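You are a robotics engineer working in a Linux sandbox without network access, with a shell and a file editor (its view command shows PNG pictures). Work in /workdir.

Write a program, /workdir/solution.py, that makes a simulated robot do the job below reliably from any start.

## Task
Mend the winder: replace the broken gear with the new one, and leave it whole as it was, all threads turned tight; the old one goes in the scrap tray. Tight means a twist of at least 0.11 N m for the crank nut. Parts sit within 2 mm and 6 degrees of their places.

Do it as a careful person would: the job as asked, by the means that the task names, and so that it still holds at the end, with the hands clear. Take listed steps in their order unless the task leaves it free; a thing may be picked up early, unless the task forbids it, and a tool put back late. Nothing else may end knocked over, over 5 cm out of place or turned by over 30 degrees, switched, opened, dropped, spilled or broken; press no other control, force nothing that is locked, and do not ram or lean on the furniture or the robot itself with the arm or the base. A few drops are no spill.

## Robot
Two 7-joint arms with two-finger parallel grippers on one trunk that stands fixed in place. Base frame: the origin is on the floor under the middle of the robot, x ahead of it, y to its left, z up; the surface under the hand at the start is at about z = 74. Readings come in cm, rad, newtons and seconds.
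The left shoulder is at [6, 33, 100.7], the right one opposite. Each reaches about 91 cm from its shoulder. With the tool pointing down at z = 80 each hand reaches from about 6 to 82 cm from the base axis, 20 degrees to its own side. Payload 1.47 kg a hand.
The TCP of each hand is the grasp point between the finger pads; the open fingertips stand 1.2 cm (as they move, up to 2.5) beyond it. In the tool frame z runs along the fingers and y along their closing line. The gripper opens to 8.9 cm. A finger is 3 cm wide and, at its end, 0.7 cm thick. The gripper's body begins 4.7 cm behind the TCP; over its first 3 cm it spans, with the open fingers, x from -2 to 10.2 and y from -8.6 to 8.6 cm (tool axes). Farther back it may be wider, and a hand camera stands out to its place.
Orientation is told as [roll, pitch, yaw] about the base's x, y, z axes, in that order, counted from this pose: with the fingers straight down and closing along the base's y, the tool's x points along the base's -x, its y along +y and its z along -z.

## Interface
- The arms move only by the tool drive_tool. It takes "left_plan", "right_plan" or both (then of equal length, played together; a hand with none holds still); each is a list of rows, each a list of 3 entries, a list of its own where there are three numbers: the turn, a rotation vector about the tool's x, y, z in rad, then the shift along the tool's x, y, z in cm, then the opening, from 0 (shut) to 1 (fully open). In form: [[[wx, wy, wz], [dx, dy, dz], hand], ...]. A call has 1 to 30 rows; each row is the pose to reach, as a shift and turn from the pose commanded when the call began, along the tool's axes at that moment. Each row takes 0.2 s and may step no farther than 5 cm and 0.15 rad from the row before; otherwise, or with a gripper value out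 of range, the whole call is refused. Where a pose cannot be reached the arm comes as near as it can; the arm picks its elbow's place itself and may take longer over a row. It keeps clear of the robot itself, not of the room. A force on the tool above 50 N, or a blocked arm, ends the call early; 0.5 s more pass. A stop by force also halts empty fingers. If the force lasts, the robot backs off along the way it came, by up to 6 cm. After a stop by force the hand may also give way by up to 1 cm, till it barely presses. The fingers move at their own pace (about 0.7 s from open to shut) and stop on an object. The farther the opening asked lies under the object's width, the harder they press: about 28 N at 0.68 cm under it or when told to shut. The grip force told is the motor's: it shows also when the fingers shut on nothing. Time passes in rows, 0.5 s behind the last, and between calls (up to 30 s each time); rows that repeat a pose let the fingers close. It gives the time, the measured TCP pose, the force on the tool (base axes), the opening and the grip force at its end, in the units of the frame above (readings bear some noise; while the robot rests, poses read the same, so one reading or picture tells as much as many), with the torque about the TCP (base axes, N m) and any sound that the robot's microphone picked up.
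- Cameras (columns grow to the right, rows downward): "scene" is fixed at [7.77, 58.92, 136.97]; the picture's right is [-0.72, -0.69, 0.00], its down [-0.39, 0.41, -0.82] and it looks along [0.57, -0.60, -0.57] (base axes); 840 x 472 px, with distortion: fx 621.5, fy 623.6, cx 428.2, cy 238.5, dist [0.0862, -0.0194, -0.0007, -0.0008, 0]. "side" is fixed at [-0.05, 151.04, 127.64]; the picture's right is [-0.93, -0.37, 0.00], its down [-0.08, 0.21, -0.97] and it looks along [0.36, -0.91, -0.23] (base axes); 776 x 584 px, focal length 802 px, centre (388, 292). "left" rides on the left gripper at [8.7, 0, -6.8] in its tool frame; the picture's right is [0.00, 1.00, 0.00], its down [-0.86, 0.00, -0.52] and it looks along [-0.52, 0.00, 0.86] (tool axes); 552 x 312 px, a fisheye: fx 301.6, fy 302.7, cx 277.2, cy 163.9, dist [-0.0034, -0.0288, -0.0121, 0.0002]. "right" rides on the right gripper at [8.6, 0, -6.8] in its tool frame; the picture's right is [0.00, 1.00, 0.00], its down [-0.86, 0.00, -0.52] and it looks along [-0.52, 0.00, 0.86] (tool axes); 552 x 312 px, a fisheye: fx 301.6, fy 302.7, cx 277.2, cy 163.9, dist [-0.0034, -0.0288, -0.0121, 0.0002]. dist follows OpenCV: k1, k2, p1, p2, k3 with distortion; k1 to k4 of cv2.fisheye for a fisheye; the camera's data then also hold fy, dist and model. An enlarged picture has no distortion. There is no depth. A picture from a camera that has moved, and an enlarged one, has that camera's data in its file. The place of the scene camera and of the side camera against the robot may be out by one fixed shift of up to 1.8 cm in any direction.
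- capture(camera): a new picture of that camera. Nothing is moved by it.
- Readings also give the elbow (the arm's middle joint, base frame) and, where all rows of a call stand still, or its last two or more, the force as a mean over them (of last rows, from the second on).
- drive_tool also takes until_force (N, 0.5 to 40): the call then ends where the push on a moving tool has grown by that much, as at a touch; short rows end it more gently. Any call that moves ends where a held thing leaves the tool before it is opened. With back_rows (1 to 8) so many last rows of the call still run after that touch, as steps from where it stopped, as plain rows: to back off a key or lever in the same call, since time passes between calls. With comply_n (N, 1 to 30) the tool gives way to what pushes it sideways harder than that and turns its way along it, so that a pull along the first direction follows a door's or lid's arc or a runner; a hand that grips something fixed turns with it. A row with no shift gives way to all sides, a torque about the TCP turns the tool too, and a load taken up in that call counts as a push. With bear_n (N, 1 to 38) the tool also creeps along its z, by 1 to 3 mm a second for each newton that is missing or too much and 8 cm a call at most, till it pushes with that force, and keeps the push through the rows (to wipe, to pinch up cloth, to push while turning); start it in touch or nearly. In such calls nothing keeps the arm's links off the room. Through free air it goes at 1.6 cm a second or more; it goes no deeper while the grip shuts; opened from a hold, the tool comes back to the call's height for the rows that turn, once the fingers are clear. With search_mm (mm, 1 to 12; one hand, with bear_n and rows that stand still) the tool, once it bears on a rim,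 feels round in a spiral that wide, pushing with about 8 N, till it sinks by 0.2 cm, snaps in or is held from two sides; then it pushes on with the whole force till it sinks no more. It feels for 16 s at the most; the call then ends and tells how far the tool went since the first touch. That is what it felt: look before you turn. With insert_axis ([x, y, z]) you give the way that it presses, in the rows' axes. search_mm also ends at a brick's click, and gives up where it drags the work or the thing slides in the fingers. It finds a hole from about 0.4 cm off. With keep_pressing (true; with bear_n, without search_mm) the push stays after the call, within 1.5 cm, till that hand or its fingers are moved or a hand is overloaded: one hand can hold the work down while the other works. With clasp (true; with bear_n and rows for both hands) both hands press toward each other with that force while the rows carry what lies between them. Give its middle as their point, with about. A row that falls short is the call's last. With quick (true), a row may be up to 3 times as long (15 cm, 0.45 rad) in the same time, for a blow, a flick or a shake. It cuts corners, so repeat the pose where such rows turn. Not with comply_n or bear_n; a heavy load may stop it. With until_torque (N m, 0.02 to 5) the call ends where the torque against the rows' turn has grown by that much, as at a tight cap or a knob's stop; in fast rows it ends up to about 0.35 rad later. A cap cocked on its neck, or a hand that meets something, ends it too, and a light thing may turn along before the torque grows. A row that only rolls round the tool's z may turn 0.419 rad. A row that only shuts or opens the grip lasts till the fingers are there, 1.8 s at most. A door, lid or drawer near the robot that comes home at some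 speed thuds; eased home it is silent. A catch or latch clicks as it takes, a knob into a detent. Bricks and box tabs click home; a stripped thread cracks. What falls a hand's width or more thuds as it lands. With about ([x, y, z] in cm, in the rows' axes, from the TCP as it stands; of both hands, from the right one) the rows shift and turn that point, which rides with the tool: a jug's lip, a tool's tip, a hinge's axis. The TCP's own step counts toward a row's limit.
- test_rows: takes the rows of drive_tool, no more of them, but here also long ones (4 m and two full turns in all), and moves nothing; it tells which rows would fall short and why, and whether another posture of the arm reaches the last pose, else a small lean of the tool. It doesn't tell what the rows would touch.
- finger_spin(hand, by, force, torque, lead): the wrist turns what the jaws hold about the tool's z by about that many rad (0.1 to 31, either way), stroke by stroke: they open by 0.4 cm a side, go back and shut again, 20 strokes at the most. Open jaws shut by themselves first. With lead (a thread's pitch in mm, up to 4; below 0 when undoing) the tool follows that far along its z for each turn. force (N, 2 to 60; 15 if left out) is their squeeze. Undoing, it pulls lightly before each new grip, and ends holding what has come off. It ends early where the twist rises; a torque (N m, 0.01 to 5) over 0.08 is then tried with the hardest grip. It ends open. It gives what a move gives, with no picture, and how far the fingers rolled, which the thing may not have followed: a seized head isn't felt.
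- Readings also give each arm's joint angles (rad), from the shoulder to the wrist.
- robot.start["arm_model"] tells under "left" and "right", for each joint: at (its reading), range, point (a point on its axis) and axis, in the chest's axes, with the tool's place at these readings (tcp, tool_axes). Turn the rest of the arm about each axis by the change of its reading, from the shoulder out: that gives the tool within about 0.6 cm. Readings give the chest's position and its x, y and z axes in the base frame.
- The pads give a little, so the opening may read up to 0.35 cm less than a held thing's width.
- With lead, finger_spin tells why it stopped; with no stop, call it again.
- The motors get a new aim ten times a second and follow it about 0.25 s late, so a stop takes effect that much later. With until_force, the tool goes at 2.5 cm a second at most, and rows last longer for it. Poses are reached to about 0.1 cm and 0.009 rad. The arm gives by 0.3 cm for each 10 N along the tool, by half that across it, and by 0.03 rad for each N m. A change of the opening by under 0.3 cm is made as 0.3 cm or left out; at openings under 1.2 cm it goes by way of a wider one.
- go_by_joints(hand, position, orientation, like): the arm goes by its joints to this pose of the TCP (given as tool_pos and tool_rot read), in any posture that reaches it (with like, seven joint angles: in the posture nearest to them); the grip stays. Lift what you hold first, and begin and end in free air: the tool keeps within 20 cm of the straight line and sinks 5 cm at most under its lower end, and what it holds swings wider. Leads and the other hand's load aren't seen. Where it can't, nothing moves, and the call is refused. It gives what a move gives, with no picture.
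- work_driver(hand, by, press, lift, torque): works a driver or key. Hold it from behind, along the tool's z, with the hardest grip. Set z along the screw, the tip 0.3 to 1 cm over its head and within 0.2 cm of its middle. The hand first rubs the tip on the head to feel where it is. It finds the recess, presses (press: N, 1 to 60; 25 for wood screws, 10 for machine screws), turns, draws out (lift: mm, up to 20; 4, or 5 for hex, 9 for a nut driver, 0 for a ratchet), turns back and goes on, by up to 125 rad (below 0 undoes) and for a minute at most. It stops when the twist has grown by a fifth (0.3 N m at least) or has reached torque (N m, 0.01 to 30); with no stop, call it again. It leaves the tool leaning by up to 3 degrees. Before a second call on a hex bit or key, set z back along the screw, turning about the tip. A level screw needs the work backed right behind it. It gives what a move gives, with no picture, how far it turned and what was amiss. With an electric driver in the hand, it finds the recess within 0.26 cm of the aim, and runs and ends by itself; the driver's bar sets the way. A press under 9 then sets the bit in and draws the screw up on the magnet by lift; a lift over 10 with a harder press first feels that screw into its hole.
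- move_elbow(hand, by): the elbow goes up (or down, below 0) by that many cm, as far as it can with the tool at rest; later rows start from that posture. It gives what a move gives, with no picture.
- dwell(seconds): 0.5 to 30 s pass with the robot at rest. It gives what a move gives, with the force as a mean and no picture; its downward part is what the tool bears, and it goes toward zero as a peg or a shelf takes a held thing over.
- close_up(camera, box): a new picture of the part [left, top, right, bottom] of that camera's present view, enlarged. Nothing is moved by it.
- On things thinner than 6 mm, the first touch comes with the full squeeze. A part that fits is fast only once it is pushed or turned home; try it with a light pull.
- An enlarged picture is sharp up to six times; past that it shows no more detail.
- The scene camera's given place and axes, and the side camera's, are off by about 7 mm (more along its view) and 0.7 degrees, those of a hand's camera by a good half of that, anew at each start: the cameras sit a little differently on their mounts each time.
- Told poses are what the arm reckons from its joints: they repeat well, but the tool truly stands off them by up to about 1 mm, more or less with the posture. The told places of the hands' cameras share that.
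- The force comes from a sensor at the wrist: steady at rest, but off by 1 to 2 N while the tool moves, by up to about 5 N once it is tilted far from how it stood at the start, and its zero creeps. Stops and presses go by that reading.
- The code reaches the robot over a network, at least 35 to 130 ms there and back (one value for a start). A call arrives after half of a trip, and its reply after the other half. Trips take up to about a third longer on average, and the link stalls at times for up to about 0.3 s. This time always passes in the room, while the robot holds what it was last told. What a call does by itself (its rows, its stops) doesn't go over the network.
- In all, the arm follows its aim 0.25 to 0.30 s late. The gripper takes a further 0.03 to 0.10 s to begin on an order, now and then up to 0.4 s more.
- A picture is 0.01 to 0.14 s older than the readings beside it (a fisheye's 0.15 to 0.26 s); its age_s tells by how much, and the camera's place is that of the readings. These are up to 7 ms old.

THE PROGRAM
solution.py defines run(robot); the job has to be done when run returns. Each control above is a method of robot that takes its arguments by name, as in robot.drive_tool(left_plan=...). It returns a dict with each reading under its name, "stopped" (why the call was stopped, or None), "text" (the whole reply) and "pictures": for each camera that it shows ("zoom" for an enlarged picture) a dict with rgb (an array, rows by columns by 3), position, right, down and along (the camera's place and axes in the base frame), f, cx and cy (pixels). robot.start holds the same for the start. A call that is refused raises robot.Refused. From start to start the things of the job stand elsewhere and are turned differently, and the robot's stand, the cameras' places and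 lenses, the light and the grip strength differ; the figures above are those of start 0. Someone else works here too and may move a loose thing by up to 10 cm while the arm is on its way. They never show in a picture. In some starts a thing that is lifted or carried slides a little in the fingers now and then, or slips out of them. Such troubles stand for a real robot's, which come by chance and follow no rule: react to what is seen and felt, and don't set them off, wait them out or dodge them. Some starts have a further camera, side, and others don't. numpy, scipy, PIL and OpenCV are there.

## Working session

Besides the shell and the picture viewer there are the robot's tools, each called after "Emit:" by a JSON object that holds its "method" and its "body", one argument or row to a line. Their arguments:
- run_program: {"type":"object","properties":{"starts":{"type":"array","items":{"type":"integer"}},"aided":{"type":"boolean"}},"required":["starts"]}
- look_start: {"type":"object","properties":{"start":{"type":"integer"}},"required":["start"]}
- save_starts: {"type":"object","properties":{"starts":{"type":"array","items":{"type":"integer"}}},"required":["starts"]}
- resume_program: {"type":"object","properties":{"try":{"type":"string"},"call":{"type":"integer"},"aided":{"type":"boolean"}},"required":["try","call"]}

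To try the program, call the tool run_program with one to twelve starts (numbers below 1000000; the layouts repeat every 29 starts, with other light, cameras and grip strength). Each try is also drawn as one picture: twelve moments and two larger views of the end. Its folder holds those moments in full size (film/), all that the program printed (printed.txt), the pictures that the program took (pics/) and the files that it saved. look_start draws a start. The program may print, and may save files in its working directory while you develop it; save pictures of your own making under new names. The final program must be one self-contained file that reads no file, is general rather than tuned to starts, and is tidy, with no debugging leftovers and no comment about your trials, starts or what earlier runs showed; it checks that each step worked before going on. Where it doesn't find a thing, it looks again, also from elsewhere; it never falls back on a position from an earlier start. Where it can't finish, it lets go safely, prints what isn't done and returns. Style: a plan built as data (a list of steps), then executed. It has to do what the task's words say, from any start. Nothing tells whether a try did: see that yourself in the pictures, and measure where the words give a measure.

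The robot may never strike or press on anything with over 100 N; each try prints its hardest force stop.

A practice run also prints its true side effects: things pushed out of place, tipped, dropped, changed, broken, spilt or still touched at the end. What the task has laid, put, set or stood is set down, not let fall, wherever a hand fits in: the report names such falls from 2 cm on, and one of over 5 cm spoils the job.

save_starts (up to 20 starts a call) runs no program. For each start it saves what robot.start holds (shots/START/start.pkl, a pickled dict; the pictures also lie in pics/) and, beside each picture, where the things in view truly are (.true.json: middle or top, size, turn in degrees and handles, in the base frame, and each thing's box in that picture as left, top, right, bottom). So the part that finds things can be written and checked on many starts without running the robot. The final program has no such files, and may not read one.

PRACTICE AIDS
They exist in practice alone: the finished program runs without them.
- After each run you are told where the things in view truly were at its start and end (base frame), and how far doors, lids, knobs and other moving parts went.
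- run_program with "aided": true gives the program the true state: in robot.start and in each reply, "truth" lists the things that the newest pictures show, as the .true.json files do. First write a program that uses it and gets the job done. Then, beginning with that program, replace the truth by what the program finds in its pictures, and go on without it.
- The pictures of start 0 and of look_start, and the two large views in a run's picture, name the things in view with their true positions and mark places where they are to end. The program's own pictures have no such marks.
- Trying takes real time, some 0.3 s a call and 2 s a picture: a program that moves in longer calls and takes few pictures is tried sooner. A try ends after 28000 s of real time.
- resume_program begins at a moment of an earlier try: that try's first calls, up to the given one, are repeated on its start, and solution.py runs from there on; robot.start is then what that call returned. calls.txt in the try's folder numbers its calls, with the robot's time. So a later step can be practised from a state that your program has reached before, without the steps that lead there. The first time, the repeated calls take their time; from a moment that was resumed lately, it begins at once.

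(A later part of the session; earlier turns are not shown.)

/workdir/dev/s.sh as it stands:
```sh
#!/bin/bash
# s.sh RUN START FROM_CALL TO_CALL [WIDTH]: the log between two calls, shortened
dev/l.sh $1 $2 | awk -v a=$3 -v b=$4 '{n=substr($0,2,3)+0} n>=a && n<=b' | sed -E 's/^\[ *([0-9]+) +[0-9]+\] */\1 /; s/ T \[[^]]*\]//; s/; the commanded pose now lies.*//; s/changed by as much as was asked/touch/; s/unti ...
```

```bash
cd /workdir; sed -n 1,330p src/f_job.py
```

```text
# ------------------------------------------------------------------ looking

NEAR, FAR = 17.5, 30.0


class Lookout:
    """Moves the hands about over the bench, and finds things with their cameras."""

    def __init__(self, robot):
        self.hands = [Hand(robot, "left"), Hand(robot, "right")]
        self.bench = Bench()
        self.active = None

    def withdraw(self, hand):
        side = math.copysign(12, hand.shoulder[1])
        poses = [placed(*(hand.shoulder + (38, side, -3)), yaw) @ DOWN for yaw in np.arange(0, TURN, TURN / 12)]
        goal = min(filter(hand.reaches, poses), key=lambda pose: abs(hand.yaw_to(pose)))
        if distance(hand.aim, goal) > 2:
            hand.follow(self.bench.terrain(hand.held).route(hand, goal))

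    def travel(self, hand, goal):
        """Takes the hand to goal over everything, once the other hand is out of the way."""
        if self.active is not hand:
            self.withdraw(self.hands[hand is self.hands[0]])
            self.active = hand
        terrain = self.bench.terrain(hand.held)
        if hand.cramped and not hand.held:
            hand.follow(terrain.route(hand, hand.drawn_in(terrain.above(hand.aim, hand.hull(), gap=12))))
            hand.repose()
        hand.follow(terrain.route(hand, goal) + [goal])

    def viewpoint(self, point, span, earlier=(), hands=None, pitch=0.0):
        """The handiest hand and pose to see a point from that far, and from another side than earlier."""
        terrain, ways, options = self.bench.terrain(), [unit(point - view.eye) for view in earlier], []
        for hand in hands or self.hands:
            outwards = unit(np.cross(point - hand.shoulder, UP))
            for lean in (0, 0.3, 0.55):
                for yaw in yaw_and_lean(hand.aim)[0] + np.arange(0, TURN, TURN / 24):
                    tool = pose_of(rotation(outwards * lean)) @ placed(yaw=yaw) @ leaning(pitch)
                    camera = tool @ hand.camera
                    tool[:3, 3] = point - camera[:3, 2] * span - camera[:3, 3]
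                    alike = sum(max(0, 0.6 - np.linalg.norm(way - camera[:3, 2])) for way in ways)
                    options.append((5 * lean + 0.4 * abs(hand.yaw_to(tool)) + 20 * alike
                                    + 2 * (hand is not (self.active or self.hands[0])), hand, tool))
        for _, hand, tool in sorted(options, key=lambda option: option[0]):
            clear = terrain.above(tool, hand.hull(), gap=2.0)
            if distance(clear, tool) < 4 and hand.reaches(clear):
                return hand, clear
        raise Trouble("no hand can look there")

    def face(self, point, span, earlier=(), hands=None, pitch=0.0):
        """Brings a hand's camera before a point, as nearly as the arm can; gives that hand."""
        hand, tool = self.viewpoint(point, span, earlier, hands, pitch)
        with contextlib.suppress(OutOfReach):
            self.travel(hand, tool)
        return hand

    def look_at(self, body, earlier=(), hands=None, pitch=0.0):
        corners = body.edges(body.middle() + 30 * UP)[0]
        span = NEAR + 0.35 * np.ptp(corners, axis=0).max() + 12 * abs(pitch)
        return self.face(body.middle(), span, earlier, hands, pitch).picture(corners)

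    def calibrate(self, hand, part):
        """Finds how the camera sits on the hand: only at its true place do all sides show the part alike."""
        hand.open_to(WIDEST)
        views, copies = [], []
        for pitch in (0, 0, 0, 0.35):
            views.append(self.look_at(part, views, [hand], pitch))
            copies.append(self.best_fit(part, views[-1:], True))
            if copies[-1].score > 0.4:
                part.move_to(copies[-1].pose)
        good = [(view, copy) for view, copy in zip(views, copies) if copy.score > 0.4]
        if len(good) < 3:
            return False
        rows = np.vstack([np.hstack([np.eye(3), -view.told[:3, :3]]) for view, _ in good] + [0.1 * np.eye(6)[3:]])
        places = np.concatenate([copy.pose[:3, 3] for _, copy in good] + [np.zeros(3)])
        place, shift = np.linalg.lstsq(rows, places, rcond=None)[0].reshape(2, 3)
        hand.mount[:] = placed(*shift)
        start = pose_of(part.pose[:3, :3], place)
        best = part.attempt(start, LOOSE) if part.grip else part.attempt(levelled(start), LEVEL)
        fit(best, views, self.bench.others(part), mount=hand.mount)
        rest = self.bench.resting(part, best.pose)
        if distance(rest, best.pose) < 0.45 and tilt_of(best.pose) < 0.04:
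            hand.mount[:3, 3] += twist(rest, best.pose)[:3] @ views[0].told[:3, :3]
            best = fit(part.attempt(rest, RESTING), views, self.bench.others(part), mount=hand.mount)
        hand.calibrated = best.score > 0.45
        if hand.calibrated:
            part.move_to(best.pose)
        else:
            hand.mount[:] = np.eye(4)
        return hand.calibrated

    def best_fit(self, part, views, thorough):
        """A copy of the part that fits the pictures best, at or (if thorough) near its present pose."""
        others = self.bench.others(part)

        def fitted(poses, sigma, reach=0.35):
            return best_of(fit(part.attempt(pose, sigma), views, others, reach) for pose in poses)

        starts = [part.pose] + [pose for _, pose in (search(part, views, 2.5, part.period, 3) if thorough else [])]
        if part.grip and self.bench.off_seat(part)[0] < 2 and tilt_of(part.pose) < 0.35:
            seat = self.bench.base.pose @ part.seat
            starts.append(seat @ placed(yaw=yaw_of(inverse(seat) @ part.pose)))
        freedom = LOOSE if part.grip or not self.active.calibrated else RESTING
        best = best_of(fitted(starts, freedom, reach) for reach in ([0.35] if part.teeth else [0.25, 0.9]))
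        if part.teeth and thorough:
            best = fitted([best.pose @ placed(yaw=k * TURN / part.teeth) for k in range(part.teeth // 4)], LOOSE)
        rest = self.bench.resting(part, best.pose)
        if distance(rest, best.pose) < 1.2 and tilt_of(best.pose) < 0.35:
            flat = fitted([rest], RESTING)
            alike = np.linalg.norm(twist(flat.pose, best.pose) * (1, 1, 1, 7, 7, 7)) < 0.4
            best = flat if flat.score > best.score - (0.15 if alike else 0.05) else best
        return best

    def inspect(self, part):
        """Looks closely at where the part should be; True if it is there."""
        views = [self.look_at(part)]
        best = self.best_fit(part, views, not self.active.calibrated)
        if not self.active.calibrated:
            if best.score < 0.35:
                return False
            part.move_to(best.pose)
            return self.calibrate(self.active, part)
        if best.score < 0.55 or tilt_of(best.pose) > 0.02:
            views.append(self.look_at(part, views, [self.active]))
            best = self.best_fit(part, views, True)
        if best.score > 0.45:
            part.move_to(best.pose)
        return best.score > 0.45

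    def rough_poses(self, part, view, centre, span):
        """Poses in any attitude within span of centre that suit the picture's hues and edges, the best first."""
        bench, found = self.bench, []
        terrain, table, ticks = bench.terrain(part), bench.board.pose[2, 3], np.arange(-span, span + 0.1, 0.5)
        for lift, attitude in itertools.product((0, 2, 4) if part.grip else (0,), part.attitudes):
            guess = Body(BLURRED_GEAR, attitude) if part.teeth else part.trial(attitude)
            height = table + 0.8 + lift - guess.corners()[:, 2].min()
            guess.move_to(placed(*(centre - guess.middle())[:2], height) @ attitude)
            middle, size = guess.middle(), np.ptp(guess.corners(), axis=0).max()
            grid = middle + np.dstack([*np.meshgrid(ticks, ticks), np.zeros((len(ticks),) * 2)])
            likely = ((view.share(part.hue, grid[:, :, None] + at_height(circle(0.2 * size, corners=12), 0)) > 0.3)
                      & (terrain.height(grid, size / 2) > table + lift - 0.5) & bench.on_table(grid))
            if likely.any():
                low, high = grid[likely].min(axis=0), grid[likely].max(axis=0)
                guess.move_to(placed(*((low + high) / 2 - middle)) @ guess.pose)
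                period = TURN if tilt_of(attitude) % math.pi else 0 if part.teeth else part.period
                found += search(guess, [view], (high - low).max() / 2 + 0.5, period, 2, lambda cells: (
                    view.sample(likely.astype(np.float32), (cells - grid[0, 0, :2]) / 0.5) > 0), 1.8)
        seat = raised(bench.base.pose @ part.seat, 0.3)
        if part.grip and np.abs(seat[:2, 3] - centre[:2]).max() < span + 4:
            found.append((1, placed(*seat[:3, 3], yaw_of(part.pose))))
        return [pose for merit, pose in sorted(found, key=lambda entry: -entry[0])[:60] if merit > 0.2]

    def sightings(self, part, views, centre, span):
        """Copies of the part that fit the pictures in any attitude within span of centre, the best first."""
        bench, others = self.bench, self.bench.others(part)

        def plausible(pose):
            cores = apply(pose, part.shape.cores)
            shown = [(view, cores[view.shows(cores, others)]) for view in views]
            edge_on = part.teeth and all(abs(unit(view.eye - pose[:3, 3]) @ pose[:3, 2]) < 0.2 for view in views)
            return (not edge_on and bench.has_room(part, pose)
                    and min([view.share(part.hue, points) for view, points in shown if len(points) > 5] or [0]) > 0.3)

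        def fitted(pose, views):
            if not part.teeth:
                return fit(part.attempt(pose, TUMBLED), views, others, 0.6)
            pose = fit(Body(BLURRED_GEAR, pose, (*TUMBLED[:5], 1e-4), pose[:3, :3]), views, others, 0.6).pose
            phases = [pose @ placed(yaw=k * TURN / part.teeth / 3) for k in range(3)]
            return best_of(fit(part.attempt(phase, TUMBLED), views, others) for phase in phases)

        copies = [fitted(pose, [view]) for view in views
                  for pose in itertools.islice(filter(plausible, self.rough_poses(part, view, centre, span)), 14)]
        if len(views) > 1:
            copies = [fit(part.attempt(copy.pose, TUMBLED), views, others, 0.9) for copy in copies if copy.score > 0.35]
        return sorted((copy for copy in copies if plausible(copy.pose)), key=lambda copy: -copy.evidence)

    def look_over(self, point, span, width, earlier=(), hands=None):
        """A picture of a square of that width about a point."""
        hand = self.face(point, span, earlier, hands)
        hand.open_to(WIDEST)
        return hand.picture(point + at_height(square(width), 0))

    def examine(self, part):
        """Looks at the part from two sides to see how it lies; True if it is there."""
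        if not part.grip:
            part.move_to(self.bench.resting(part, part.pose))
            return self.inspect(part)
        if not (self.active.calibrated or self.calibrate(self.active, part)):
            return False
        views, middle, size = [], part.middle(), min(np.ptp(part.corners(), axis=0).max(), 10)
        for _ in range(2):
            views.append(self.look_over(middle, NEAR + 1 + 0.6 * size, 4 + 1.5 * size, views, [self.active]))
        copies = self.sightings(part, views, middle, 2 + 0.4 * size)
        if not copies or copies[0].score < 0.42:
            return False
        part.move_to(copies[0].pose)
        part.move_to(self.best_fit(part, views, bool(part.teeth)).pose)
        return True

    def hunt(self, part, hints=()):
        """Looks for the part where it was last, at the hints, then tile by tile over the table, and all that twice."""
        last, board = part.pose.copy(), self.bench.board.pose
        here = np.append(part.middle()[:2], board[2, 3] + 2)
        tiles = apply(board, [(x, y, 2) for x in range(-36, 37, 18) for y in (8, -10, -28)])
        seen = collections.defaultdict(list)
        for tile in 2 * [here, here, *hints, *sorted(tiles, key=lambda tile: np.linalg.norm(tile - here))]:
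            part.found, views, tried = False, seen[tuple(tile)], []
            with contextlib.suppress(Trouble):
                views.append(self.look_over(tile, FAR - 2, 22, views[-2:]))
                for copy in self.sightings(part, views[-1:], tile, 10):
                    new = len(tried) < 2 and all(np.linalg.norm(copy.middle() - place) > 4 for place in tried)
                    if new and copy.score > 0.38 and copy.evidence > 25:
                        tried.append(copy.middle())
                        part.move_to(copy.pose)
                        part.found = True
                        if self.examine(part):
                            return
        part.move_to(last)
        raise Failure(f"the {part.name} is nowhere to be seen")

    def locate(self, part):
        """Finds the part: where it was, or else anywhere on the table."""
        if not (part.found and self.inspect(part)):
            self.hunt(part)
        part.sure = True

    def survey(self):
        """Finds the board, the winder, the tray and the new gear."""
        bench, board = self.bench, self.bench.board
        views = [hand.first_view for hand in self.hands]
        for centre in [(58, 15, TABLE), (58, -15, TABLE), None]:
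            pose = search(board, views, 28, TURN / 2, 1, lambda grid: np.max(
                [view.darkness(grid, TABLE, 20) for view in views], axis=0) > 0.2)[0][1]
            found = board.trial(pose @ placed(yaw=TURN / 2 * (pose[0, 1] < 0)), board.sigma)
            fit(found, views, reach=1.5)
            if found.score > 0.15:
                break
            if centre is None:
                raise Failure("the board is nowhere to be seen")
            views.append(self.face(np.array(centre), FAR + 8).picture())
        board.move_to(found.pose)
        for part in (bench.base, bench.tray):
            part.move_to(raised(board.pose, 0.8))
            part.move_to(bench.resting(part, search(part, views, 35, part.period, 1, bench.on_table)[0][1]))
            part.found = True
        self.locate(bench.base)
        board.move_to(placed(*board.pose[:2, 3], bench.base.pose[2, 3] - 0.8, yaw_of(board.pose)))
        self.locate(bench.tray)
        gear, taken = bench.parts["new gear"], bench.terrain()
        guesses = search(Body(BLURRED_GEAR, raised(board.pose, 0.8)), views, 40, 0, 4, lambda grid: (
            bench.on_board(grid, -5) & (taken.height(grid, 2.0) < board.pose[2, 3] + 1)))
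        gear.move_to(guesses[0][1])
        self.hunt(gear, [pose[:3, 3] + UP for _, pose in guesses[1:]])
        gear.sure = True


# ------------------------------------------------------------------ mending

ATTEMPTS = 12
ROOMS = (0, -0.4)  # cm between the fingers and the coarse terrain: as a rule, and at a pinch
SKEWS = (0, 0.3, -0.3, 0.6, -0.6)  # rad that closing fingers may have to swing a toppled part round
SQUEEZE = 0.75  # cm that the opening is asked under a part's width
TIGHT = 0.2  # N m
SLACK = 0.08  # rad that the cone turns before the crank follows


class Mender(Lookout):
    """Takes parts off the winder and puts them on."""

    tight = False

    def admits(self, hand, tool, part, terrain, room=None):
        """Whether the hand can stand at that pose, with that much room (if asked) for its spread fingers."""
        return (hand.reaches(tool) and hand.reaches(raised(tool, 4))
                and terrain.clearance(apply(tool, palm_shape(part.spread).cloud), 0.8) > 0.5
                and (room is None or terrain.clearance(apply(tool, finger_shape(part.spread).cloud), room) > -0.05))

    def choose_grasp(self, part, goals):
        """The hand and grasp to take the part with, and the goal (if any) that it then reaches."""
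        terrain, options = self.bench.terrain(part), []
        loose = part not in self.bench.base.riders
        for room, grasps in itertools.product(ROOMS, (part.grasps, part.pinch_grasps)):
            for grasp, hand in itertools.product(grasps(), self.hands):
                tool = part.pose @ grasp.arrival
                if self.admits(hand, tool, part, terrain, room if loose else None):
                    cost = 10 * grasp.drawback + 0.2 * abs(hand.yaw_to(tool)) + 1.5 * (hand is not self.active)
                    options.append((cost + 20, hand, grasp, None))
                    for rank, goal in enumerate(goals if grasp.drawback < 0.3 else []):
                        if self.admits(hand, goal @ grasp.pose, part, terrain):
                            turn = abs(hand.wrist(goal @ grasp.pose) - hand.wrist(tool))
                            options.append((cost + 0.5 * turn + 0.5 * min(rank, 1), hand, grasp, goal))
            if options:
                return min(options, key=lambda option: option[0])[1:]
        raise Trouble(f"no hand can get at the {part.name}")

    def approach(self, hand, part, grasp):
        """Brings the spread fingers down about the part, after a last look from just above it."""
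        bench = self.bench
        if not hand.calibrated and not self.calibrate(hand, bench.base if part in bench.base.riders else part):
            raise Trouble(f"the {hand.name} camera does not show the {part.name}")
        hand.open_to(part.spread)
        terrain = bench.terrain()
        self.travel(hand, terrain.above(backed(part.pose @ grasp.arrival, 4.5), hand.hull(), gap=0.3))
        target = bench.base if part in bench.base.riders else part
        best = self.best_fit(target, [hand.picture(target.corners())], False)
        if best.score < (0.25 if distance(best.pose, target.pose) < 0.4 else 0.45):
            target.sure = False
            raise Trouble(f"the {target.name} is not where it was")
        if tilt_of(target.pose) < 0.1 or distance(best.pose, target.pose) > 1:
            target.move_to(best.pose)
        tool = part.pose @ grasp.arrival
        hand.glide(backed(tool, 3.5))
        if not hand.glide(tool, 0.35, until_force=5) and distance(hand.pose, tool) > 0.25:
            raise Trouble(f"the fingers met something above the {part.name}")

    def take(self, hand, part, grasp):
        self.approach(hand, part, grasp)
        hand.open_to(grasp.width - SQUEEZE)
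        if abs(hand.opening - grasp.width) > 0.35:
            part.found = False
            raise Trouble(f"the fingers did not close on the {part.name}")
        hand.hold(part, inverse(grasp.pose))
        self.lift(hand, part)

    def lift(self, hand, part):
        """Draws the held part straight up, clear of its guides."""
        bench = self.bench
```

```bash
cd /workdir; sed -n 330,720p src/f_job.py
```

```text
        bench = self.bench
        over = math.hypot(*(part.pose - bench.base.pose @ part.seat)[:2, 3]) < 1
        rise = bench.base.pose[2, 3] + part.entry + 0.8 - part.pose[2, 3] if over else 1.0
        bench.unmount(part)
        start = hand.aim
        if not hand.glide(raised(start, max(rise, 0.3)), 0.4, until_force=9):
            hand.glide(start, 0.2)
            self.release(hand, part)
            bench.base.sure = False
            raise Trouble(f"the {part.name} is stuck")

    def see_held(self, hand, *landmarks):
        """Finds how the part lies in the fingers, and in the same picture where the landmarks are."""
        part = hand.held
        view = hand.picture(np.vstack([body.corners() for body in (part, *landmarks)]))
        others = self.bench.others(part)
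        best, tips = None, hand.pose @ placed(z=tip_length(hand.opening) - 0.5)
        for pitch in (0, 0.15, -0.15, 0.3, -0.3, 0.5, -0.5):
            for sigma, slide in itertools.product((SHIFTED_IN_HAND, TIPPED_IN_HAND), (0, 0.4, 0.8, 1.2)):
                pose = tips @ pose_of(rotation([0, pitch, 0]), (0, 0, slide)) @ inverse(tips) @ part.pose
                copy = fit(part.attempt(pose, sigma, hand.pose[:3, :3]), [view], others)
                best = copy if best is None or copy.score > best.score + 0.06 else best
            if best.score > 0.55:
                break
        if best.score > 0.35:
            part.move_to(best.pose)
            hand.grasp = inverse(hand.pose) @ part.pose
        for landmark in landmarks:
            copy = self.best_fit(landmark, [view], False)
            if copy.score < 0.4:
                landmark.sure = False
                raise Trouble(f"the {landmark.name} is not where it was")
            landmark.move_to(copy.pose)

    def release(self, hand, part):
        """Opens the fingers and draws them back from the part."""
        part.sure = False
        hand.let_go(part.spread)
        back = backed(hand.aim, 1.0)
        with contextlib.suppress(OutOfReach):
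            hand.follow(between(hand.aim, back, 0.5) + [raised(back, height) for height in (1, 2, 3.5)])

    def lay(self, hand, goal, *landmarks):
        """Sets the held part down at goal, which may ride on a landmark."""
        part = hand.held
        terrain = self.bench.terrain(part)
        self.travel(hand, terrain.above(raised(goal, 1.5) @ inverse(hand.grasp), hand.hull()))
        before = [landmark.pose for landmark in landmarks]
        self.see_held(hand, *landmarks)
        for landmark, pose in zip(landmarks, before):
            goal = landmark.pose @ inverse(pose) @ goal
        if not self.admits(hand, goal @ inverse(hand.grasp), part, terrain):
            goal = pose_of(part.pose[:3, :3], goal[:3, 3])
        hand.glide(raised(goal, part.pose[2, 3] - goal[2, 3]) @ inverse(hand.grasp))
        if hand.glide(raised(goal, 0.7) @ inverse(hand.grasp), 0.4, until_force=4):
            if hand.glide(raised(goal, -0.5) @ inverse(hand.grasp), 0.12, until_force=2.5):
                raise Trouble(f"nothing bears the {part.name} there")
        if part.pose[2, 3] > goal[2, 3] + 0.7:
            raise Trouble(f"something is in the way of the {part.name}")
        self.release(hand, part)

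    def park(self, hand):
        """Lays the held part on a free spot from which a hand that reaches the winder can take it."""
        part, bench = hand.held, self.bench
        terrain = bench.terrain(part)
        upright = [grasp.pose for grasp in part.grasps() if not grasp.drawback]
        fitters = [other for other in self.hands
                   if any(other.reaches(raised(seat, 6) @ grasp) for seat in bench.seats(part) for grasp in upright)]
        for spot in bench.spots(part):
            for turn in np.arange(0, TURN, TURN / 4) if part.period != TURN else [0]:
                goal = spot @ placed(yaw=turn)
                if (self.admits(hand, goal @ inverse(hand.grasp), part, terrain, 0)
                        and any(self.admits(other, goal @ grasp, part, terrain, 0)
                                for other in fitters or [hand] for grasp in upright)):
                    return self.lay(hand, goal)
        raise Trouble(f"there is no room for the {part.name}")

    def line_up(self, hand):
        """Holds the part just above its guides; gives its seat."""
        part, bench = hand.held, self.bench
        clear = part.entry - part.seat[2, 3] + 0.8
        seats = [seat for seat in bench.seats(part) if hand.reaches(seat @ inverse(hand.grasp))]
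        if not seats:
            raise Trouble(f"the {part.name} lies badly in the fingers")
        seat = min(seats, key=lambda seat: abs(hand.yaw_to(seat @ inverse(hand.grasp))))
        self.travel(hand, raised(seat, clear) @ inverse(hand.grasp))
        for _ in range(3):
            self.see_held(hand, bench.base)
            seat = min(bench.seats(part), key=lambda other: abs(yaw_of(inverse(seat) @ other)))
            error = inverse(raised(seat, clear)) @ part.pose
            if np.linalg.norm(error[:3, 3]) < 0.25 and np.linalg.norm(rotation_vector(error[:3, :3])) < 0.03:
                break
            hand.glide(raised(seat, clear) @ inverse(hand.grasp), 0.5)
            hand.drive([hand.aim])
        hand.glide(raised(seat, clear - 0.5) @ inverse(hand.grasp), 0.2, until_force=3)
        return seat

    def insert(self, hand):
        """Slides the held part down its guides onto its seat. The turn of a round part's socket is found by trying."""
        part = hand.held
        for next_turn in (1, -2, 1):
            self.line_up(hand)
            for by_feel in (False, True, True):
                if by_feel:
                    hand.feel_in()
                hand.glide(raised(hand.aim, -0.5 - self.bench.off_seat(part)[1]), 0.15, until_force=3)
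                if self.bench.off_seat(part)[1] < 0.45:
                    return self.release(hand, part)
            self.lift(hand, part)
            if not part.period:
                hand.grasp = hand.grasp @ placed(yaw=next_turn * TURN / 12)
        raise Trouble(f"the {part.name} does not go home")

    def review(self, part):
        """Makes sure of where the part is, and of whether it sits on the winder."""
        bench = self.bench
        if not bench.base.sure:
            self.locate(bench.base)
        if part.sure:
            return
        bench.unmount(part)
        if part.found and part.grip and bench.off_seat(part)[0] < 2:
            views = [self.look_at(bench.base)]
            views.append(self.look_at(bench.base, views, [self.active]))
            base, best = self.best_fit(bench.base, views, False), self.best_fit(part, views, False)
            if min(base.score, best.score) > 0.45:
                bench.base.move_to(base.pose)
                part.move_to(best.pose)
                part.sure = True
        if not part.sure:
            self.locate(part)
        if bench.is_seated(part):
            bench.mount(part)

    def tipping(self, hand, grasp, part):
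        """The ways to hold a toppled part over the ground at z = 0 so that it comes to rest, at best upright."""
        hull, now = hand.hull(part.spread), tilt_of(part.pose)
        side = np.clip(now, TURN / 4, 1.85) if now < 2.2 else TURN / 4
        for lean in np.arange(-0.5, 1.25, 0.1):
            pose = leaning(lean) @ inverse(grasp.pose)
            tilt, foot = tilt_of(pose), apply(pose, part.shape.cloud)[:, 2].min()
            drop = max(0, foot + 0.1 - apply(leaning(lean), hull)[:, 2].min())
            rocking = min(tilt, abs(tilt - side), math.pi - tilt)
            if rocking < 0.3 and drop < 0.9:
                yield (20 * round(tilt / side) + 6 * rocking + 2 * drop + 0.5 * lean ** 2,
                       placed(*-part.trial(pose).middle()[:2], drop - foot) @ pose)

    def landing(self, hand, grasp, part, pose, spots, terrain):
        """Where to lay the part in that attitude: leaning outwards, and so that it can be tipped on from there."""
        for spot, turn in itertools.product(spots, (0, 0.4, -0.4, 2.4, -2.4)):
            middle = part.trial(spot).middle()
            x, y, _ = hand.shoulder - middle
            goal = placed(*middle[:2], spot[2, 3], math.atan2(y, x) + turn) @ pose
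            tool, (x, y, z) = goal @ grasp.pose, goal[:3, 2]
            onward = backed(placed(*middle[:2], spot[2, 3] + 0.8, math.atan2(-y, -x)) @ leaning(-0.4), 2.5)
            if ((abs(turn) < 1 or tool[2, 2] < -0.8) and terrain.clearance(apply(goal, part.shape.cloud), 2.0) > -0.05
                    and self.admits(hand, tool, part, terrain, 0)
                    and (z > 0.9 or (distance(goal, part.pose) > 6 and self.admits(hand, onward, part, terrain, 0)))):
                return goal

    def stand_up(self, part):
        """Tips a toppled part upright on a free spot, or at least onto its side, from where it then can be."""
        terrain, spots = self.bench.terrain(part), list(itertools.islice(self.bench.spots(part), 0, 300, 3))
        for room, skew in itertools.product(ROOMS, SKEWS):
            options = [(grasp.drawback + cost + (hand is not self.active), hand, grasp, pose)
                       for grasp, hand in itertools.product(part.pinch_grasps(skew), self.hands)
                       if self.admits(hand, part.pose @ grasp.arrival, part, terrain, room)
                       for cost, pose in self.tipping(hand, grasp, part)]
            for _, hand, grasp, pose in sorted(options, key=lambda option: option[0]):
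                goal = self.landing(hand, grasp, part, pose, spots, terrain)
                if goal is not None:
                    self.take(hand, part, grasp)
                    self.lay(hand, goal)
                    part.found = False
                    return
        raise Trouble(f"no hand can stand the {part.name} up")

    def is_aside(self, part):
        terrain = self.bench.terrain(part)
        return terrain.height(apply(part.pose, part.shape.cloud), 0.4).max() < self.bench.board.pose[2, 3] + 0.9

    def pick(self, part, goals):
        hand, grasp, goal = self.choose_grasp(part, goals)
        self.take(hand, part, grasp)
        return hand, goal

    def take_off(self, part):
        if self.is_aside(part):
            return True
        self.park(self.pick(part, [])[0])

    def scrap(self, part):
        bench = self.bench
        if not bench.tray.sure:
            self.locate(bench.tray)
        lies_flat = tilt_of(part.pose) < 0.06 and distance(part.pose, bench.resting(part, part.pose)) < 0.5
        if bench.in_tray(part) and lies_flat:
            return True
        middle = bench.tray.pose[:3, 3] + 0.4 * UP
        hand, goal = self.pick(part, [placed(*middle, yaw_of(part.pose) + k * TURN / 8) for k in range(8)])
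        self.park(hand) if goal is None else self.lay(hand, goal, bench.tray)

    def put_on(self, part):
        if part in self.bench.base.riders:
            return True
        hand, goal = self.pick(part, self.bench.seats(part))
        self.park(hand) if goal is None else self.insert(hand)

    def recentre(self, hand, nut):
        """Sets the open fingers level about the nut's axis, at their present height."""
        axis = self.bench.base.pose @ nut.seat
        hand.glide(placed(*axis[:2, 3], hand.pose[2, 3], yaw_and_lean(hand.aim)[0]) @ DOWN)

    def on_stud(self, nut):
        sideways, upwards, tilt = self.bench.off_seat(nut)
        return sideways < 0.3 and upwards < 0.85 and tilt < 0.2

    def straddle(self, nut):
        """Brings a hand's spread fingers about the nut on its stud; gives that hand."""
        hand, grasp, _ = self.choose_grasp(nut, [])
        self.approach(hand, nut, grasp)
        self.recentre(hand, nut)
        return hand

    def unscrew(self, nut):
        if not self.on_stud(nut):
            return self.take_off(nut)
        hand = self.straddle(nut)
        grasp = inverse(hand.pose) @ nut.pose
        for _ in range(8):
            if "come off" in hand.spin(by=-2 * TURN, force=25, lead=-1.0)[0]:
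                break
            self.recentre(hand, nut)
        else:
            raise Trouble("the nut does not come off")
        hand.width = nut.grip.width - SQUEEZE
        hand.hold(nut, grasp)
        self.lift(hand, nut)
        self.park(hand)

    def start_thread(self, hand, nut):
        """Sets the held nut on the stud's tip, with the tool's axis along the stud."""
        for _ in range(4):
            hand.glide(self.line_up(hand) @ inverse(hand.grasp), 0.12, until_force=2.5)
            if not self.on_stud(nut):
                hand.feel_in()
            self.see_held(hand)
            if self.on_stud(nut):
                break
            self.lift(hand, nut)
        else:
            raise Trouble("the nut does not go onto the stud")
        hand.held = None
        if math.hypot(*hand.grasp[:2, 3]) > 0.2 or hand.grasp[2, 2] > -0.997:
            hand.open_to(nut.spread)
            self.recentre(hand, nut)

    def screw(self, nut):
        if nut in self.bench.base.riders and self.tight:
            return True
        if self.on_stud(nut):
            hand = self.straddle(nut)
        else:
            hand, goal = self.pick(nut, self.bench.seats(nut))
            if goal is None:
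                return self.park(hand)
            self.start_thread(hand, nut)
        nut.sure = False
        for _ in range(7):
            stop, rolled = hand.spin(by=2 * TURN, force=25, lead=1.0, torque=TIGHT)
            if hand.opening < nut.grip.width - 0.5:
                nut.found = False
                raise Trouble("the nut is gone from between the fingers")
            self.tight = "torque asked for" in stop and abs(rolled) < 0.6
            if self.tight:
                break
            self.recentre(hand, nut)
        nut.move_to(self.bench.seats(nut)[0])
        self.release(hand, nut)

    def study_wheels(self, _):
        """Finds how the two small wheels stand, which the new gear and the cone have to meet."""
        bench = self.bench
        views = [self.look_at(bench.base)]
        bench.base.move_to(self.best_fit(bench.base, views, False).pose)
        for wheel in (bench.parts["idler"], bench.parts["pinion"]):
            copies = [wheel.attempt(wheel.pose @ placed(yaw=turn), (0.03, 0.03, 0.01, 0.001, 0.001, 0.2))
                      for turn in np.arange(0, wheel.period, 0.13)]
            for copy in copies:
                fit(copy, views, bench.others(wheel), 0.15)
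            wheel.move_to(best_of(copies).pose)
        return True

    def turn_back(self, crank):
        """Turns the wheels by the cone till the crank points the way it did."""
        bench, parts = self.bench, self.bench.parts
        cone, crank.sure = parts["cone"], False
        self.carry_out(Mender.put_on, "cone")
        self.review(crank)
        error = yaw_of(inverse(bench.base.pose) @ crank.pose)
        if abs(error) < 0.06:
            return True
        ratio = parts["new gear"].teeth / parts["pinion"].teeth
        turn = placed(yaw=np.clip(error * ratio + math.copysign(SLACK, error), -1, 1))
        hand, grasp, _ = self.choose_grasp(cone, [cone.pose @ inverse(turn)])
        self.approach(hand, cone, grasp)
        hand.open_to(grasp.width - SQUEEZE)
        hand.glide(cone.pose @ inverse(turn) @ inverse(cone.pose) @ hand.aim)
        crank.move_to(crank.pose @ placed(yaw=-yaw_of(turn) / ratio))
        self.release(hand, cone)

    def set_down(self, hand):
        """Lowers the held part onto whatever is under it, and lets it go."""
        part = hand.held
        hand.glide(raised(hand.aim, self.bench.board.pose[2, 3] - 0.5 - part.corners()[:, 2].min()), 0.2, until_force=3)
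        self.release(hand, part)
        part.found = False

    def recover(self, part):
        """Brings the working hand back to being empty and clear of the part."""
        hand, part.sure = self.active, False
        if part.toppled and not hand.held:
            part.found = False
        with contextlib.suppress(Trouble):
            if hand.held:
                self.lift(hand, hand.held)
                self.park(hand)
        with contextlib.suppress(Trouble):
            if hand.held:
                self.set_down(hand)
        with contextlib.suppress(Trouble):
            hand.let_go(max(hand.width, part.spread))
            clear = self.bench.terrain().above(hand.aim, hand.hull(), least=0 if part.found else 6)
            hand.glide(hand.drawn_in(clear), 1.0)

    def carry_out(self, action, name):
        """Repeats a step's action till a look shows that it is done."""
        part = self.bench.parts[name]
        for _ in range(ATTEMPTS):
            try:
                self.review(part)
                if part.toppled:
                    self.stand_up(part)
                elif action(self, part):
                    return
            except Trouble as trouble:
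                print(f"{trouble}; looking again")
                self.recover(part)
        raise Failure(f"no attempt with the {name} worked")

    def finish(self):
        """Leaves the hands empty and away from the work."""
        for hand in self.hands:
            with contextlib.suppress(Trouble):
                if hand.held:
                    self.set_down(hand)
            with contextlib.suppress(Trouble):
                self.withdraw(hand)


PLAN = [
    ("take the cone off", Mender.take_off, "cone"),
    ("unscrew the crank nut", Mender.unscrew, "nut"),
    ("take the crank off", Mender.take_off, "crank"),
    ("take the guard off", Mender.take_off, "guard"),
    ("lay the broken gear in the scrap tray", Mender.scrap, "broken gear"),
    ("see how the small wheels stand", Mender.study_wheels, "winder"),
    ("put the new gear on", Mender.put_on, "new gear"),
    ("put the guard on", Mender.put_on, "guard"),
    ("put the crank on", Mender.put_on, "crank"),
    ("screw the crank nut tight", Mender.screw, "nut"),
    ("put the cone on", Mender.put_on, "cone"),
    ("see that the crank points as it did", Mender.turn_back, "crank"),
]


def run(robot):
    mender, done = Mender(robot), 0
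    try:
        mender.survey()
        for _, action, name in PLAN:
            mender.carry_out(action, name)
            done += 1
    except Exception as reason:
        print(f"Stopped: {reason}. Not done: {', '.join(text for text, _, _ in PLAN[done:])}.")
    mender.finish()
```

```bash
cd /workdir; cp -r src bak/src_040; cat dev/debug.py; cat dev/f.sh; cat dev/t.sh; dev/t.sh 040 146; cat dev/drop.py
```

```text
# ================= debugging wrapper (not part of the final program)
import time as _time, pickle as _pickle, traceback as _tb, os as _os, sys as _sys
np.set_printoptions(precision=2, suppress=True, linewidth=200)
_D = dict(log=None, n=0, calls=0, truth={}, t=0, depth=0, t0=_time.time(), mender=None)
_NAMES = {"winder": "winder base", "nut": "crank nut", "cone": "winding cone", "crank": "winder crank", "guard": "gear guard", "pinion": "spindle pinion", "idler": "idler gear"}
def _log(*a):
    if _D["log"] is None: _D["log"] = open("log.txt", "w")
    print(f"[{_D['calls']:3d} {_D['t']:5.0f}]" + " " * _D["depth"], *a, file=_D["log"], flush=True)
def _desc(T): return f"[{T[0,3]:.2f} {T[1,3]:.2f} {T[2,3]:.2f}] y{math.degrees(yaw_of(T)):.1f} t{math.degrees(tilt_of(T)):.1f}"
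def _versus(part, pose):
    t = _D["truth"].get(_NAMES.get(part.name, part.name))
    if not t: return ""
    c = Body(part.shape).corners(); mid = (c.min(0) + c.max(0)) / 2
    mid = {"winder": (-4.9, 0, 5.3), "new gear": (0, 0, 1.64), "broken gear": (0, 0, 1.64), "scrap tray": (0, 0, 1.0)}.get(part.name, mid)
    dy = math.degrees(wrapped(yaw_of(pose) - math.radians(t["yaw"]), part.period or TURN / 4))
    return f" | err {apply(pose, mid) - t['centre']} dyaw {dy:.1f} tilt {t['tilt']}"
class _Robot:
    def __init__(s, r): s.r, s.start, s.Refused = r, r.start, r.Refused; s.take(r.start)
    def take(s, r):
        _D["t"] = r.get("t", _D["t"])
        for t in r.get("truth") or []:
            if "centre" in t: _D["truth"][t["name"]] = t
    def __getattr__(s, name):
        def call(**k):
            _D["calls"] += 1
            try: r = getattr(s.r, name)(**k)
            except s.Refused as e: _log("REFUSED", name, e); raise
            s.take(r); _D["last"] = r
            if name not in ("capture", "close_up"):
                h = k.get("hand") or ("right" if "right_plan" in k else "left"); plan = k.get(h + "_plan")
                opts = {a: b for a, b in k.items() if not a.endswith("_plan") and a != "hand"}
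                extra = [l for l in r["text"].split("\n") if not l.startswith(("left", "right", "chest", "t:", "stopped"))]
                _log(f". {h[0]} {name[:5]} {len(plan) if plan else ''} {opts or ''} ->", r[h + "_tool_pos"], r[h + "_tool_rot"], "F", r[h + "_ft_force"], "T", r[h + "_torque"], "o", r[h + "_opening"], "J", [round(r[h + "_joint angles"][i], 1) for i in range(7)], (r["stopped"] or "").replace("stopped in ", "").replace(f" ({h} hand)", "").replace("the force on the tool ", "F ")[:150], " ".join(extra)[:200])
            return r
        return call
def _trace(cls, name):
    f = getattr(cls, name)
    def g(self, *a, **k):
        _D["mender"] = self
        if name == "carry_out":
            _pickle.dump(dict(step=[i for i, s in enumerate(PLAN) if s[1] is a[0] and s[2] == a[1]][0], board=self.bench.board.pose.tolist(),
                parts={n: (q.pose.tolist(), q.found, q.sure, q in self.bench.base.riders) for n, q in self.bench.parts.items()},
                hands=[(h.aim.tolist(), h.width, h.mount.tolist(), h.calibrated, h is self.active) for h in self.hands]), open(f"state_{_D['calls']}.pkl", "wb"))
        _log(name, *[getattr(x, "name", x if isinstance(x, str) else "") for x in a]); _D["depth"] += 1
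        try: return f(self, *a, **k)
        except Trouble as e:
            if not getattr(e, "logged", 0): _log("TROUBLE", e); e.logged = 1
            raise
        finally:
            _D["depth"] -= 1
            if name in ("locate", "review", "see_held", "release"):
                p = a[0].held if name == "see_held" else a[-1]
                if p: _log(f"= {p.name} {_desc(p.pose)} seat {np.array(self.bench.off_seat(p))}{_versus(p, p.pose)}")
            if name == "calibrate": _log("= mount", a[0].mount[:3, 3], np.degrees(rotation_vector(a[0].mount[:3, :3])))
    g.__name__ = name; setattr(cls, name, g)
for _c, _ns in ((Lookout, "calibrate inspect locate survey withdraw hunt examine"), (Mender, "choose_grasp approach stand_up set_down lift see_held release lay park line_up insert review recover carry_out")):
    for _n in _ns.split():
        if hasattr(_c, _n): _trace(_c, _n)
def _overlay(v, bodies, others):
    im = v.rgb[..., ::-1].copy()
    for b in bodies:
        P, t = b.edges(v.eye); sh = v.shows(P, others); P, t = P[sh], t[sh]
        if len(P) < 3: continue
        off, g, cl, sc = v.match(P, t, 0.05)
        for q, o, c, s in zip(v.project(P), off, cl, sc):
            cv2.circle(im, (int(q[0] * 8), int(q[1] * 8)), 6, (0, 255, 0) if c > .5 and abs(o) < max(.04, 1.2 / s) else (255, 0, 255), -1, cv2.LINE_AA, 3)
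    return im
_best_fit = Lookout.best_fit
def _bf(self, part, views, *a, **k):
    t0 = _time.process_time(); b = _best_fit(self, part, views, *a, **k); v = views[-1]
    _log(f"fit {part.name} v{[getattr(x, 'n', 0) for x in views]} {a} score {b.score:.2f} n{b.seen:.0f} {'flat' if b.sigma[2] < .05 else 'free'} {_desc(b.pose)}{_versus(part, b.pose)} {_time.process_time() - t0:.1f}s")
    cv2.imwrite(f"o{getattr(v, 'n', 0):03d}_{part.name.replace(' ', '')}.jpg", _overlay(v, [b], self.bench.others(part)))
    return b
Lookout.best_fit = _bf
_sightings = Lookout.sightings
def _sg(self, part, views, *a):
    t0 = _time.process_time(); S = _sightings(self, part, views, *a)
    _log(f"sight {part.name} v{[getattr(x, 'n', 0) for x in views]} {a[0]} {_time.process_time() - t0:.0f}s " + (f"{S[0].score:.2f} {_desc(S[0].pose)}{_versus(part, S[0].pose)} next " + " ".join(f"{s.score:.2f}/t{math.degrees(tilt_of(s.pose)):.0f}" for s in S[1:] if distance(s.pose, S[0].pose) > 0.6 or abs(tilt_of(s.pose) - tilt_of(S[0].pose)) > 0.3)[:40] if S else "nothing"))
    if S: cv2.imwrite(f"o{getattr(views[-1], 'n', 0):03d}_sight.jpg", _overlay(views[-1], S[:1], self.bench.others(part)))
    return S
Lookout.sightings = _sg
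_fit = fit
def fit(b, views, others=(), *a, **k):
    r = _fit(b, views, others, *a, **k); who = _sys._getframe(1).f_code.co_name
    if who not in ("fitted", "<genexpr>", "<listcomp>"):
        _log(f"fit in {who} v{[getattr(x, 'n', 0) for x in views]} score {b.score:.2f} n{b.seen:.0f} {_desc(b.pose)}")
        cv2.imwrite(f"o{getattr(views[-1], 'n', 0):03d}_{who}.jpg", _overlay(views[-1], [b], others))
    return r
_picture = Hand.picture
def _pic(self, *a, **k):
    v = _picture(self, *a, **k); _D["n"] += 1; v.n = _D["n"]
    p = list(_D["last"]["pictures"].values())[0]; m = _D["mender"]
    _pickle.dump(dict(pic={**p, "rgb": cv2.imencode(".png", np.asarray(p["rgb"]))[1]}, told=v.told, mount=self.mount.copy(), tool=self.pose, opening=self.opening, hand=self.name,
                      truth=dict(_D["truth"]), parts={n: (q.pose, q.found, q in m.bench.base.riders) for n, q in m.bench.parts.items()}, board=m.bench.board.pose), open(f"v{v.n:03d}.pkl", "wb"))
    return v
Hand.picture = _pic
_run = run
_STATE = None
def _resumed(robot):
    now = robot.start; st = _STATE["start"]; robot.start = st
    for p in st["pictures"].values(): p["rgb"] = np.zeros((312, 552, 3), np.uint8)
    init = Mender.__init__
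    def new_init(self, r):
        init(self, r); b = self.bench; b.board.pose = np.array(_STATE["board"]); b.base.riders = []
        for n, (pose, found, sure, on) in _STATE["parts"].items():
            q = b.parts[n]; q.pose, q.found, q.sure = np.array(pose), found, sure
            if on: b.base.riders.append(q)
        for h, (aim, width, mount, cal, act) in zip(self.hands, _STATE["hands"]):
            h.aim, h.width, h.mount[:] = np.array(aim), width, np.array(mount)
            if "left_tool_pos" in now: h.readings = now
            else: h.readings = robot.dwell(seconds=0.5)
            h.calibrated = cal
            if act: self.active = h
    Mender.__init__ = new_init; Mender.survey = lambda self: None
    _D["calls"] = _STATE["call"]; _D["n"] = 100
    _STATE["plan"] = list(PLAN); co = Mender.carry_out
    def skip(self, action, name):
        i = [i for i, s in enumerate(PLAN) if s[1] is action and s[2] == name][0]
        if _STATE["step"] <= i <= _STATE["last"]: co(self, action, name)
    Mender.carry_out = skip
    robot.dwell = robot.r.dwell
def run(robot):
    try:
        robot = _Robot(robot)
        if _STATE: _resumed(robot)
        _run(robot)
    except Exception: _log("\n".join(l for l in _tb.format_exc().split("\n") if "^^" not in l and "~~" not in l and " in g" not in l and "try: return" not in l)); print(_tb.format_exc()[-200:])
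    print(f"calls {_D['calls']} pictures {_D['n']} t {_D['t']:.0f} real {_time.time() - _D['t0']:.0f}")
#!/bin/bash
dev/s.sh $1 $2 $3 $4 260 | grep -v "fit in s" | sed -E 's/ J \[[^]]*\]?//; s/, .insert_axis[^]]*\]//' | cut -c1-${5:-165}
#!/bin/bash
# t.sh RUN START : troubles, big forces and the winder's track
dev/s.sh $1 $2 0 999 200 | awk '/TROUBLE|REFUSED|carry_out|Traceback/ {print substr($0,1,110); next} /fit winder/ { if (match($0,/\[[0-9.]+ -?[0-9.]+ [0-9.]+\] y-?[0-9.]+/)) { s=substr($0,RSTART+1,RLENGTH-1); gsub(/\] y/," ",s); split(s,a," "); if (p && ((a[1]-x)^2+(a[2]-y)^2>0.06 || (a[4]-w)^2>0.8)) print substr($0,1,110); x=a[1]; y=a[2]; w=a[4]; p=1 } }'
import random as _random
_RNG = _random.Random(); _DROP = dict(p=1.0, armed=False, left=99)
_drive, _lift = Hand.drive, Mender.lift
def _lift2(self, hand, part):
    _lift(self, hand, part); _DROP["armed"] = _RNG.random() < _DROP["p"] and _DROP["left"] > 0 and (_DROP.get("only") is None or part.name in _DROP["only"])
def _drive2(self, poses, **options):
    if self.held and _DROP["armed"] and len(poses) > 2 and not options:
        _DROP["armed"] = False; _DROP["left"] -= 1
        k = _RNG.choice([0, len(poses) - 1] + 2 * list(range(len(poses)))[:len(poses)]) ; poses = poses[:k + 2][:30]
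        steps = [inverse(self.aim) @ pose for pose in poses]
        rows = [[rotation_vector(s[:3, :3]).tolist(), s[:3, 3].tolist(), (self.width if i < k else self.held_width + 1.2) / WIDEST] for i, s in enumerate(steps)]
        reply = self.robot.drive_tool(**{self.name + "_plan": rows}); self.width = self.held_width + 1.2; self.held_width = 99
        _log("FORCED DROP", self.held.name, k); self.note(reply)
    return _drive(self, poses, **options)
Hand.drive, Mender.lift = _drive2, _lift2cat: /log.txt: No such file or directory
```

```bash
cd /workdir; cat src/b_parts.py
```

```text
# ------------------------------------------------------------------ the parts, each with its foot at z = 0

PINS = [(3.8, 3.8), (3.8, -3.8), (-11.38, 3.3), (-11.38, -3.3)]
IDLER_X, PINION_X = -6.04, -9.58


def base_shape():
    shape = Shape(0.2, 0.4)
    shape.solid(rectangle(-13.75, 5.4, 5.4, 1.2), 0, 1.65)
    shape.rim(rectangle(-13.75, 5.4, 5.4, 1.2), 1.65)
    for x, y in PINS:
        shape.solid(circle(0.5, x, y, corners=8), 1.8, 3.05)
        shape.solid(circle(0.3, x, y, corners=8), 3.05, 3.75)
        shape.rim(circle(0.5, x, y), 3.05)
        shape.rim(circle(0.2, x, y), 3.75)
    shape.rim(circle(0.9), 1.86)
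    shape.solid(circle(0.39, corners=12), 1.9, 5.3)
    shape.rim(circle(0.4), 5.3)
    shape.round(0.3, 5.3, 6.4)
    shape.rim(circle(0.2), 6.5)
    shape.rim(circle(0.38, IDLER_X), 2.9)
    shape.rim(circle(0.37, PINION_X), 5.15)
    shape.solid(rectangle(-15.0, -14.5, 0.2), 3.0, 9.0)
    shape.solid(rectangle(-15.0, -14.5, 0.8), 9.0, 10.6)
    return shape


def blurred_gear_shape():
    shape = Shape(0.3, 0.4)
    shape.round(4.05, 0, 1.0)
    shape.rim(circle(4.05), 0)
    shape.skyline(circle(4.0), 1.0)
    shape.round(1.0, 1.0, 3.2)
    return shape


def gear_shape():
    shape = Shape(0.13, 0.065)
    shape.rim(toothed(32, [(3.68, 0.21), (4.0, 0.15), (4.24, 0.06)]), 1.0)
    shape.solid(circle(3.7), 0, 1.0)
    shape.round(1.09, 1.0, 1.88)
    shape.rim(circle(1.09), 1.88)
    shape.block(square(1.4), 1.9, 3.26)
    shape.rim(circle(0.43), 3.28)
    return shape


def idler_shape():
    shape = Shape(0.13)
    shape.rim(toothed(16, [(1.68, 0.21), (2.0, 0.15), (2.24, 0.06)], TURN / 32), 1.0)
    shape.solid(circle(1.7), 0, 1.0)
    return shape


def pinion_shape():
    shape = Shape(0.1)
    shape.rim(toothed(12, [(1.18, 0.21), (1.5, 0.15), (1.74, 0.06)]), 1.0)
    shape.solid(circle(1.2), 0, 1.0)
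    shape.round(1.09, 1.0, 1.88)
    shape.rim(circle(1.09), 1.88)
    shape.block(square(1.4), 1.9, 3.26)
    shape.rim(circle(0.43), 3.28)
    return shape


def guard_shape():
    shape = Shape(0.2, 0.25)
    outline = rectangle(-12.38, 4.8, 4.8, 1.0)
    shape.solid(outline, 0, 0.3)
    shape.rim(outline, 0)
    shape.skyline(outline, 0.3)
    shape.solid(rectangle(-5.29, -4.29, 2.0), 0.3, 1.8)
    shape.rim(rectangle(-5.29, -4.29, 2.0), 1.75)
    for x, y in PINS:
        shape.rim(circle(0.4, x, y), 0.3)
    for x in (0, PINION_X):
        shape.rim(circle(1.2, x), 0.3)
    return shape


def crank_shape():
    shape = Shape(0.1)
    neck = math.asin(0.9 / 1.4)
    outline = np.vstack([circle(1.4, 0, 0, neck, TURN - neck), circle(0.9, 3.9, 0, -TURN / 4, TURN / 4, 12)])
    shape.rim(outline, 0.07, 1.14)
    shape.rim(square(1.46), 0.05, 1.15)
    shape.round(1.4, 0.06, 1.14)
    shape.round(0.9, 0.06, 1.14, 3.9)
    shape.solid(rectangle(0, 3.9, 0.9), 0.06, 1.14)
    shape.round(0.75, 1.6, 3.7, 3.9)
    shape.round(0.75, 3.7, 4.2, 3.9, top=0.45)
    shape.skyline(circle(0.45, 3.9), 4.2)
    return shape


def nut_shape():
    shape = Shape(0.06, 0.07)
    shape.round(1.08, 0.38, 1.3)
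    shape.solid(circle(0.7, corners=12), 0, 1.4)
    shape.solid(circle(1.03, corners=16), 1.3, 1.4)
    shape.rim(circle(1.08), 0.38)
    shape.rim(circle(1.03), 1.4)
    shape.rim(circle(0.33), *3 * (0, 1.4))  # counted thrice: the bore tells best which way up it lies
    shape.rim(circle(0.42), 0)
    shape.rim(circle(0.71), 0, 0.37)
    return shape


def cone_shape():
    shape = Shape(0.18, 0.14)
    shape.round(2.1, 0, 1.7)
    shape.rim(circle(2.1), 0)
    shape.solid(circle(3.6, corners=24), 1.7, 1.9)
    shape.rim(circle(3.61, corners=48), 1.68)
    shape.skyline(circle(3.61, corners=48), 1.9)
    shape.round(2.1, 1.9, 9.1, top=1.5)
    shape.rim(circle(2.1), 1.9)
    shape.rim(circle(1.5), 9.1)
    shape.solid(circle(1.5, corners=16), 9.1, 9.5, circle(1.2, corners=16))
    shape.rim(circle(1.2), 9.5)
    return shape


def tray_shape():
    shape = Shape(0.3, 0.25)
    shape.skyline(rectangle(-5.8, 5.8, 5.6, 1.0), 1.9)
    shape.rim(rectangle(-5.5, 5.5, 5.3, 0.8), 1.95)
    shape.rim(rectangle(-5.75, 5.75, 5.55, 1.0), 0.1)
    shape.solid(rectangle(-5.75, 5.75, 5.55, 1.0), 0, 0.4)
    for side in (-1, 1):
        shape.solid(rectangle(-0.1, 0.1, 5.3) + (side * 5.65, 0), 0, 1.9)
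        shape.solid(rectangle(-5.5, 5.5, 0.1) + (0, side * 5.45), 0, 1.9)
    return shape


def board_shape():
    shape = Shape(0.8, 0.7)
    shape.solid(rectangle(-33, 33, 12), 0, 0.8)
    shape.rim(rectangle(-33, 33, 12), 0)
    shape.skyline(rectangle(-33, 33, 12), 0.8)
    return shape


def tip_length(opening):
    """How far the fingertips stand beyond the TCP."""
    return float(np.interp(opening, [0, 1.2, 2.2, 4, 6, 7.5, 8.9], [2.41, 2.5, 2.52, 2.41, 2.13, 1.75, 1.24]))


@functools.lru_cache
def finger_shape(opening):
    """Both fingers, in the tool's frame."""
    shape, tip = Shape(1.0), tip_length(opening)
    for side in (-1, 1):
        for half_width, inner, outer, back, front in [(1.5, 0, 0.72, -5.0, 0), (1.2, 0.6, 1.3, -6.0, -1.4),
                                                      (1.4, 0.6, 2.2, -8.0, -3.9)]:
            outline = rectangle(-half_width, half_width, (outer - inner) / 2)
            shape.solid(outline + (0, side * (opening + inner + outer) / 2), tip + back, tip + front)
    return shape


@functools.lru_cache
def palm_shape(opening):
    """The fingers' links, the gripper's body, the camera and the wrist, in the tool's frame."""
    shape, outer = Shape(1.0), min(opening / 2 + 5, 8.6)
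    for side in (-1, 1):
        link = rectangle(-0.8, 0.8, 1.5) + (0, side * (outer - 1.5))
        knuckle = square(1.6) + (0, side * (opening / 2 + 1.5))
        shape.solid(link, -4.7, -2.5, knuckle)
        shape.solid(link, -9.0, -4.7)
    shape.solid(rectangle(-3.8, 3.8, 5.2), -14.0, -4.7, rectangle(-2.2, 2.2, 5.2))
    shape.solid(rectangle(-5.8, -2.8, 1.9), -12.5, -6.8)
    shape.solid(rectangle(6.6, 11.0, 1.8), -11.0, -4.7)
    shape.solid(circle(5.6, corners=12), -23.0, -14.0)
    shape.solid(circle(12.5, corners=16), -23.5, -23.0)
    return shape
```

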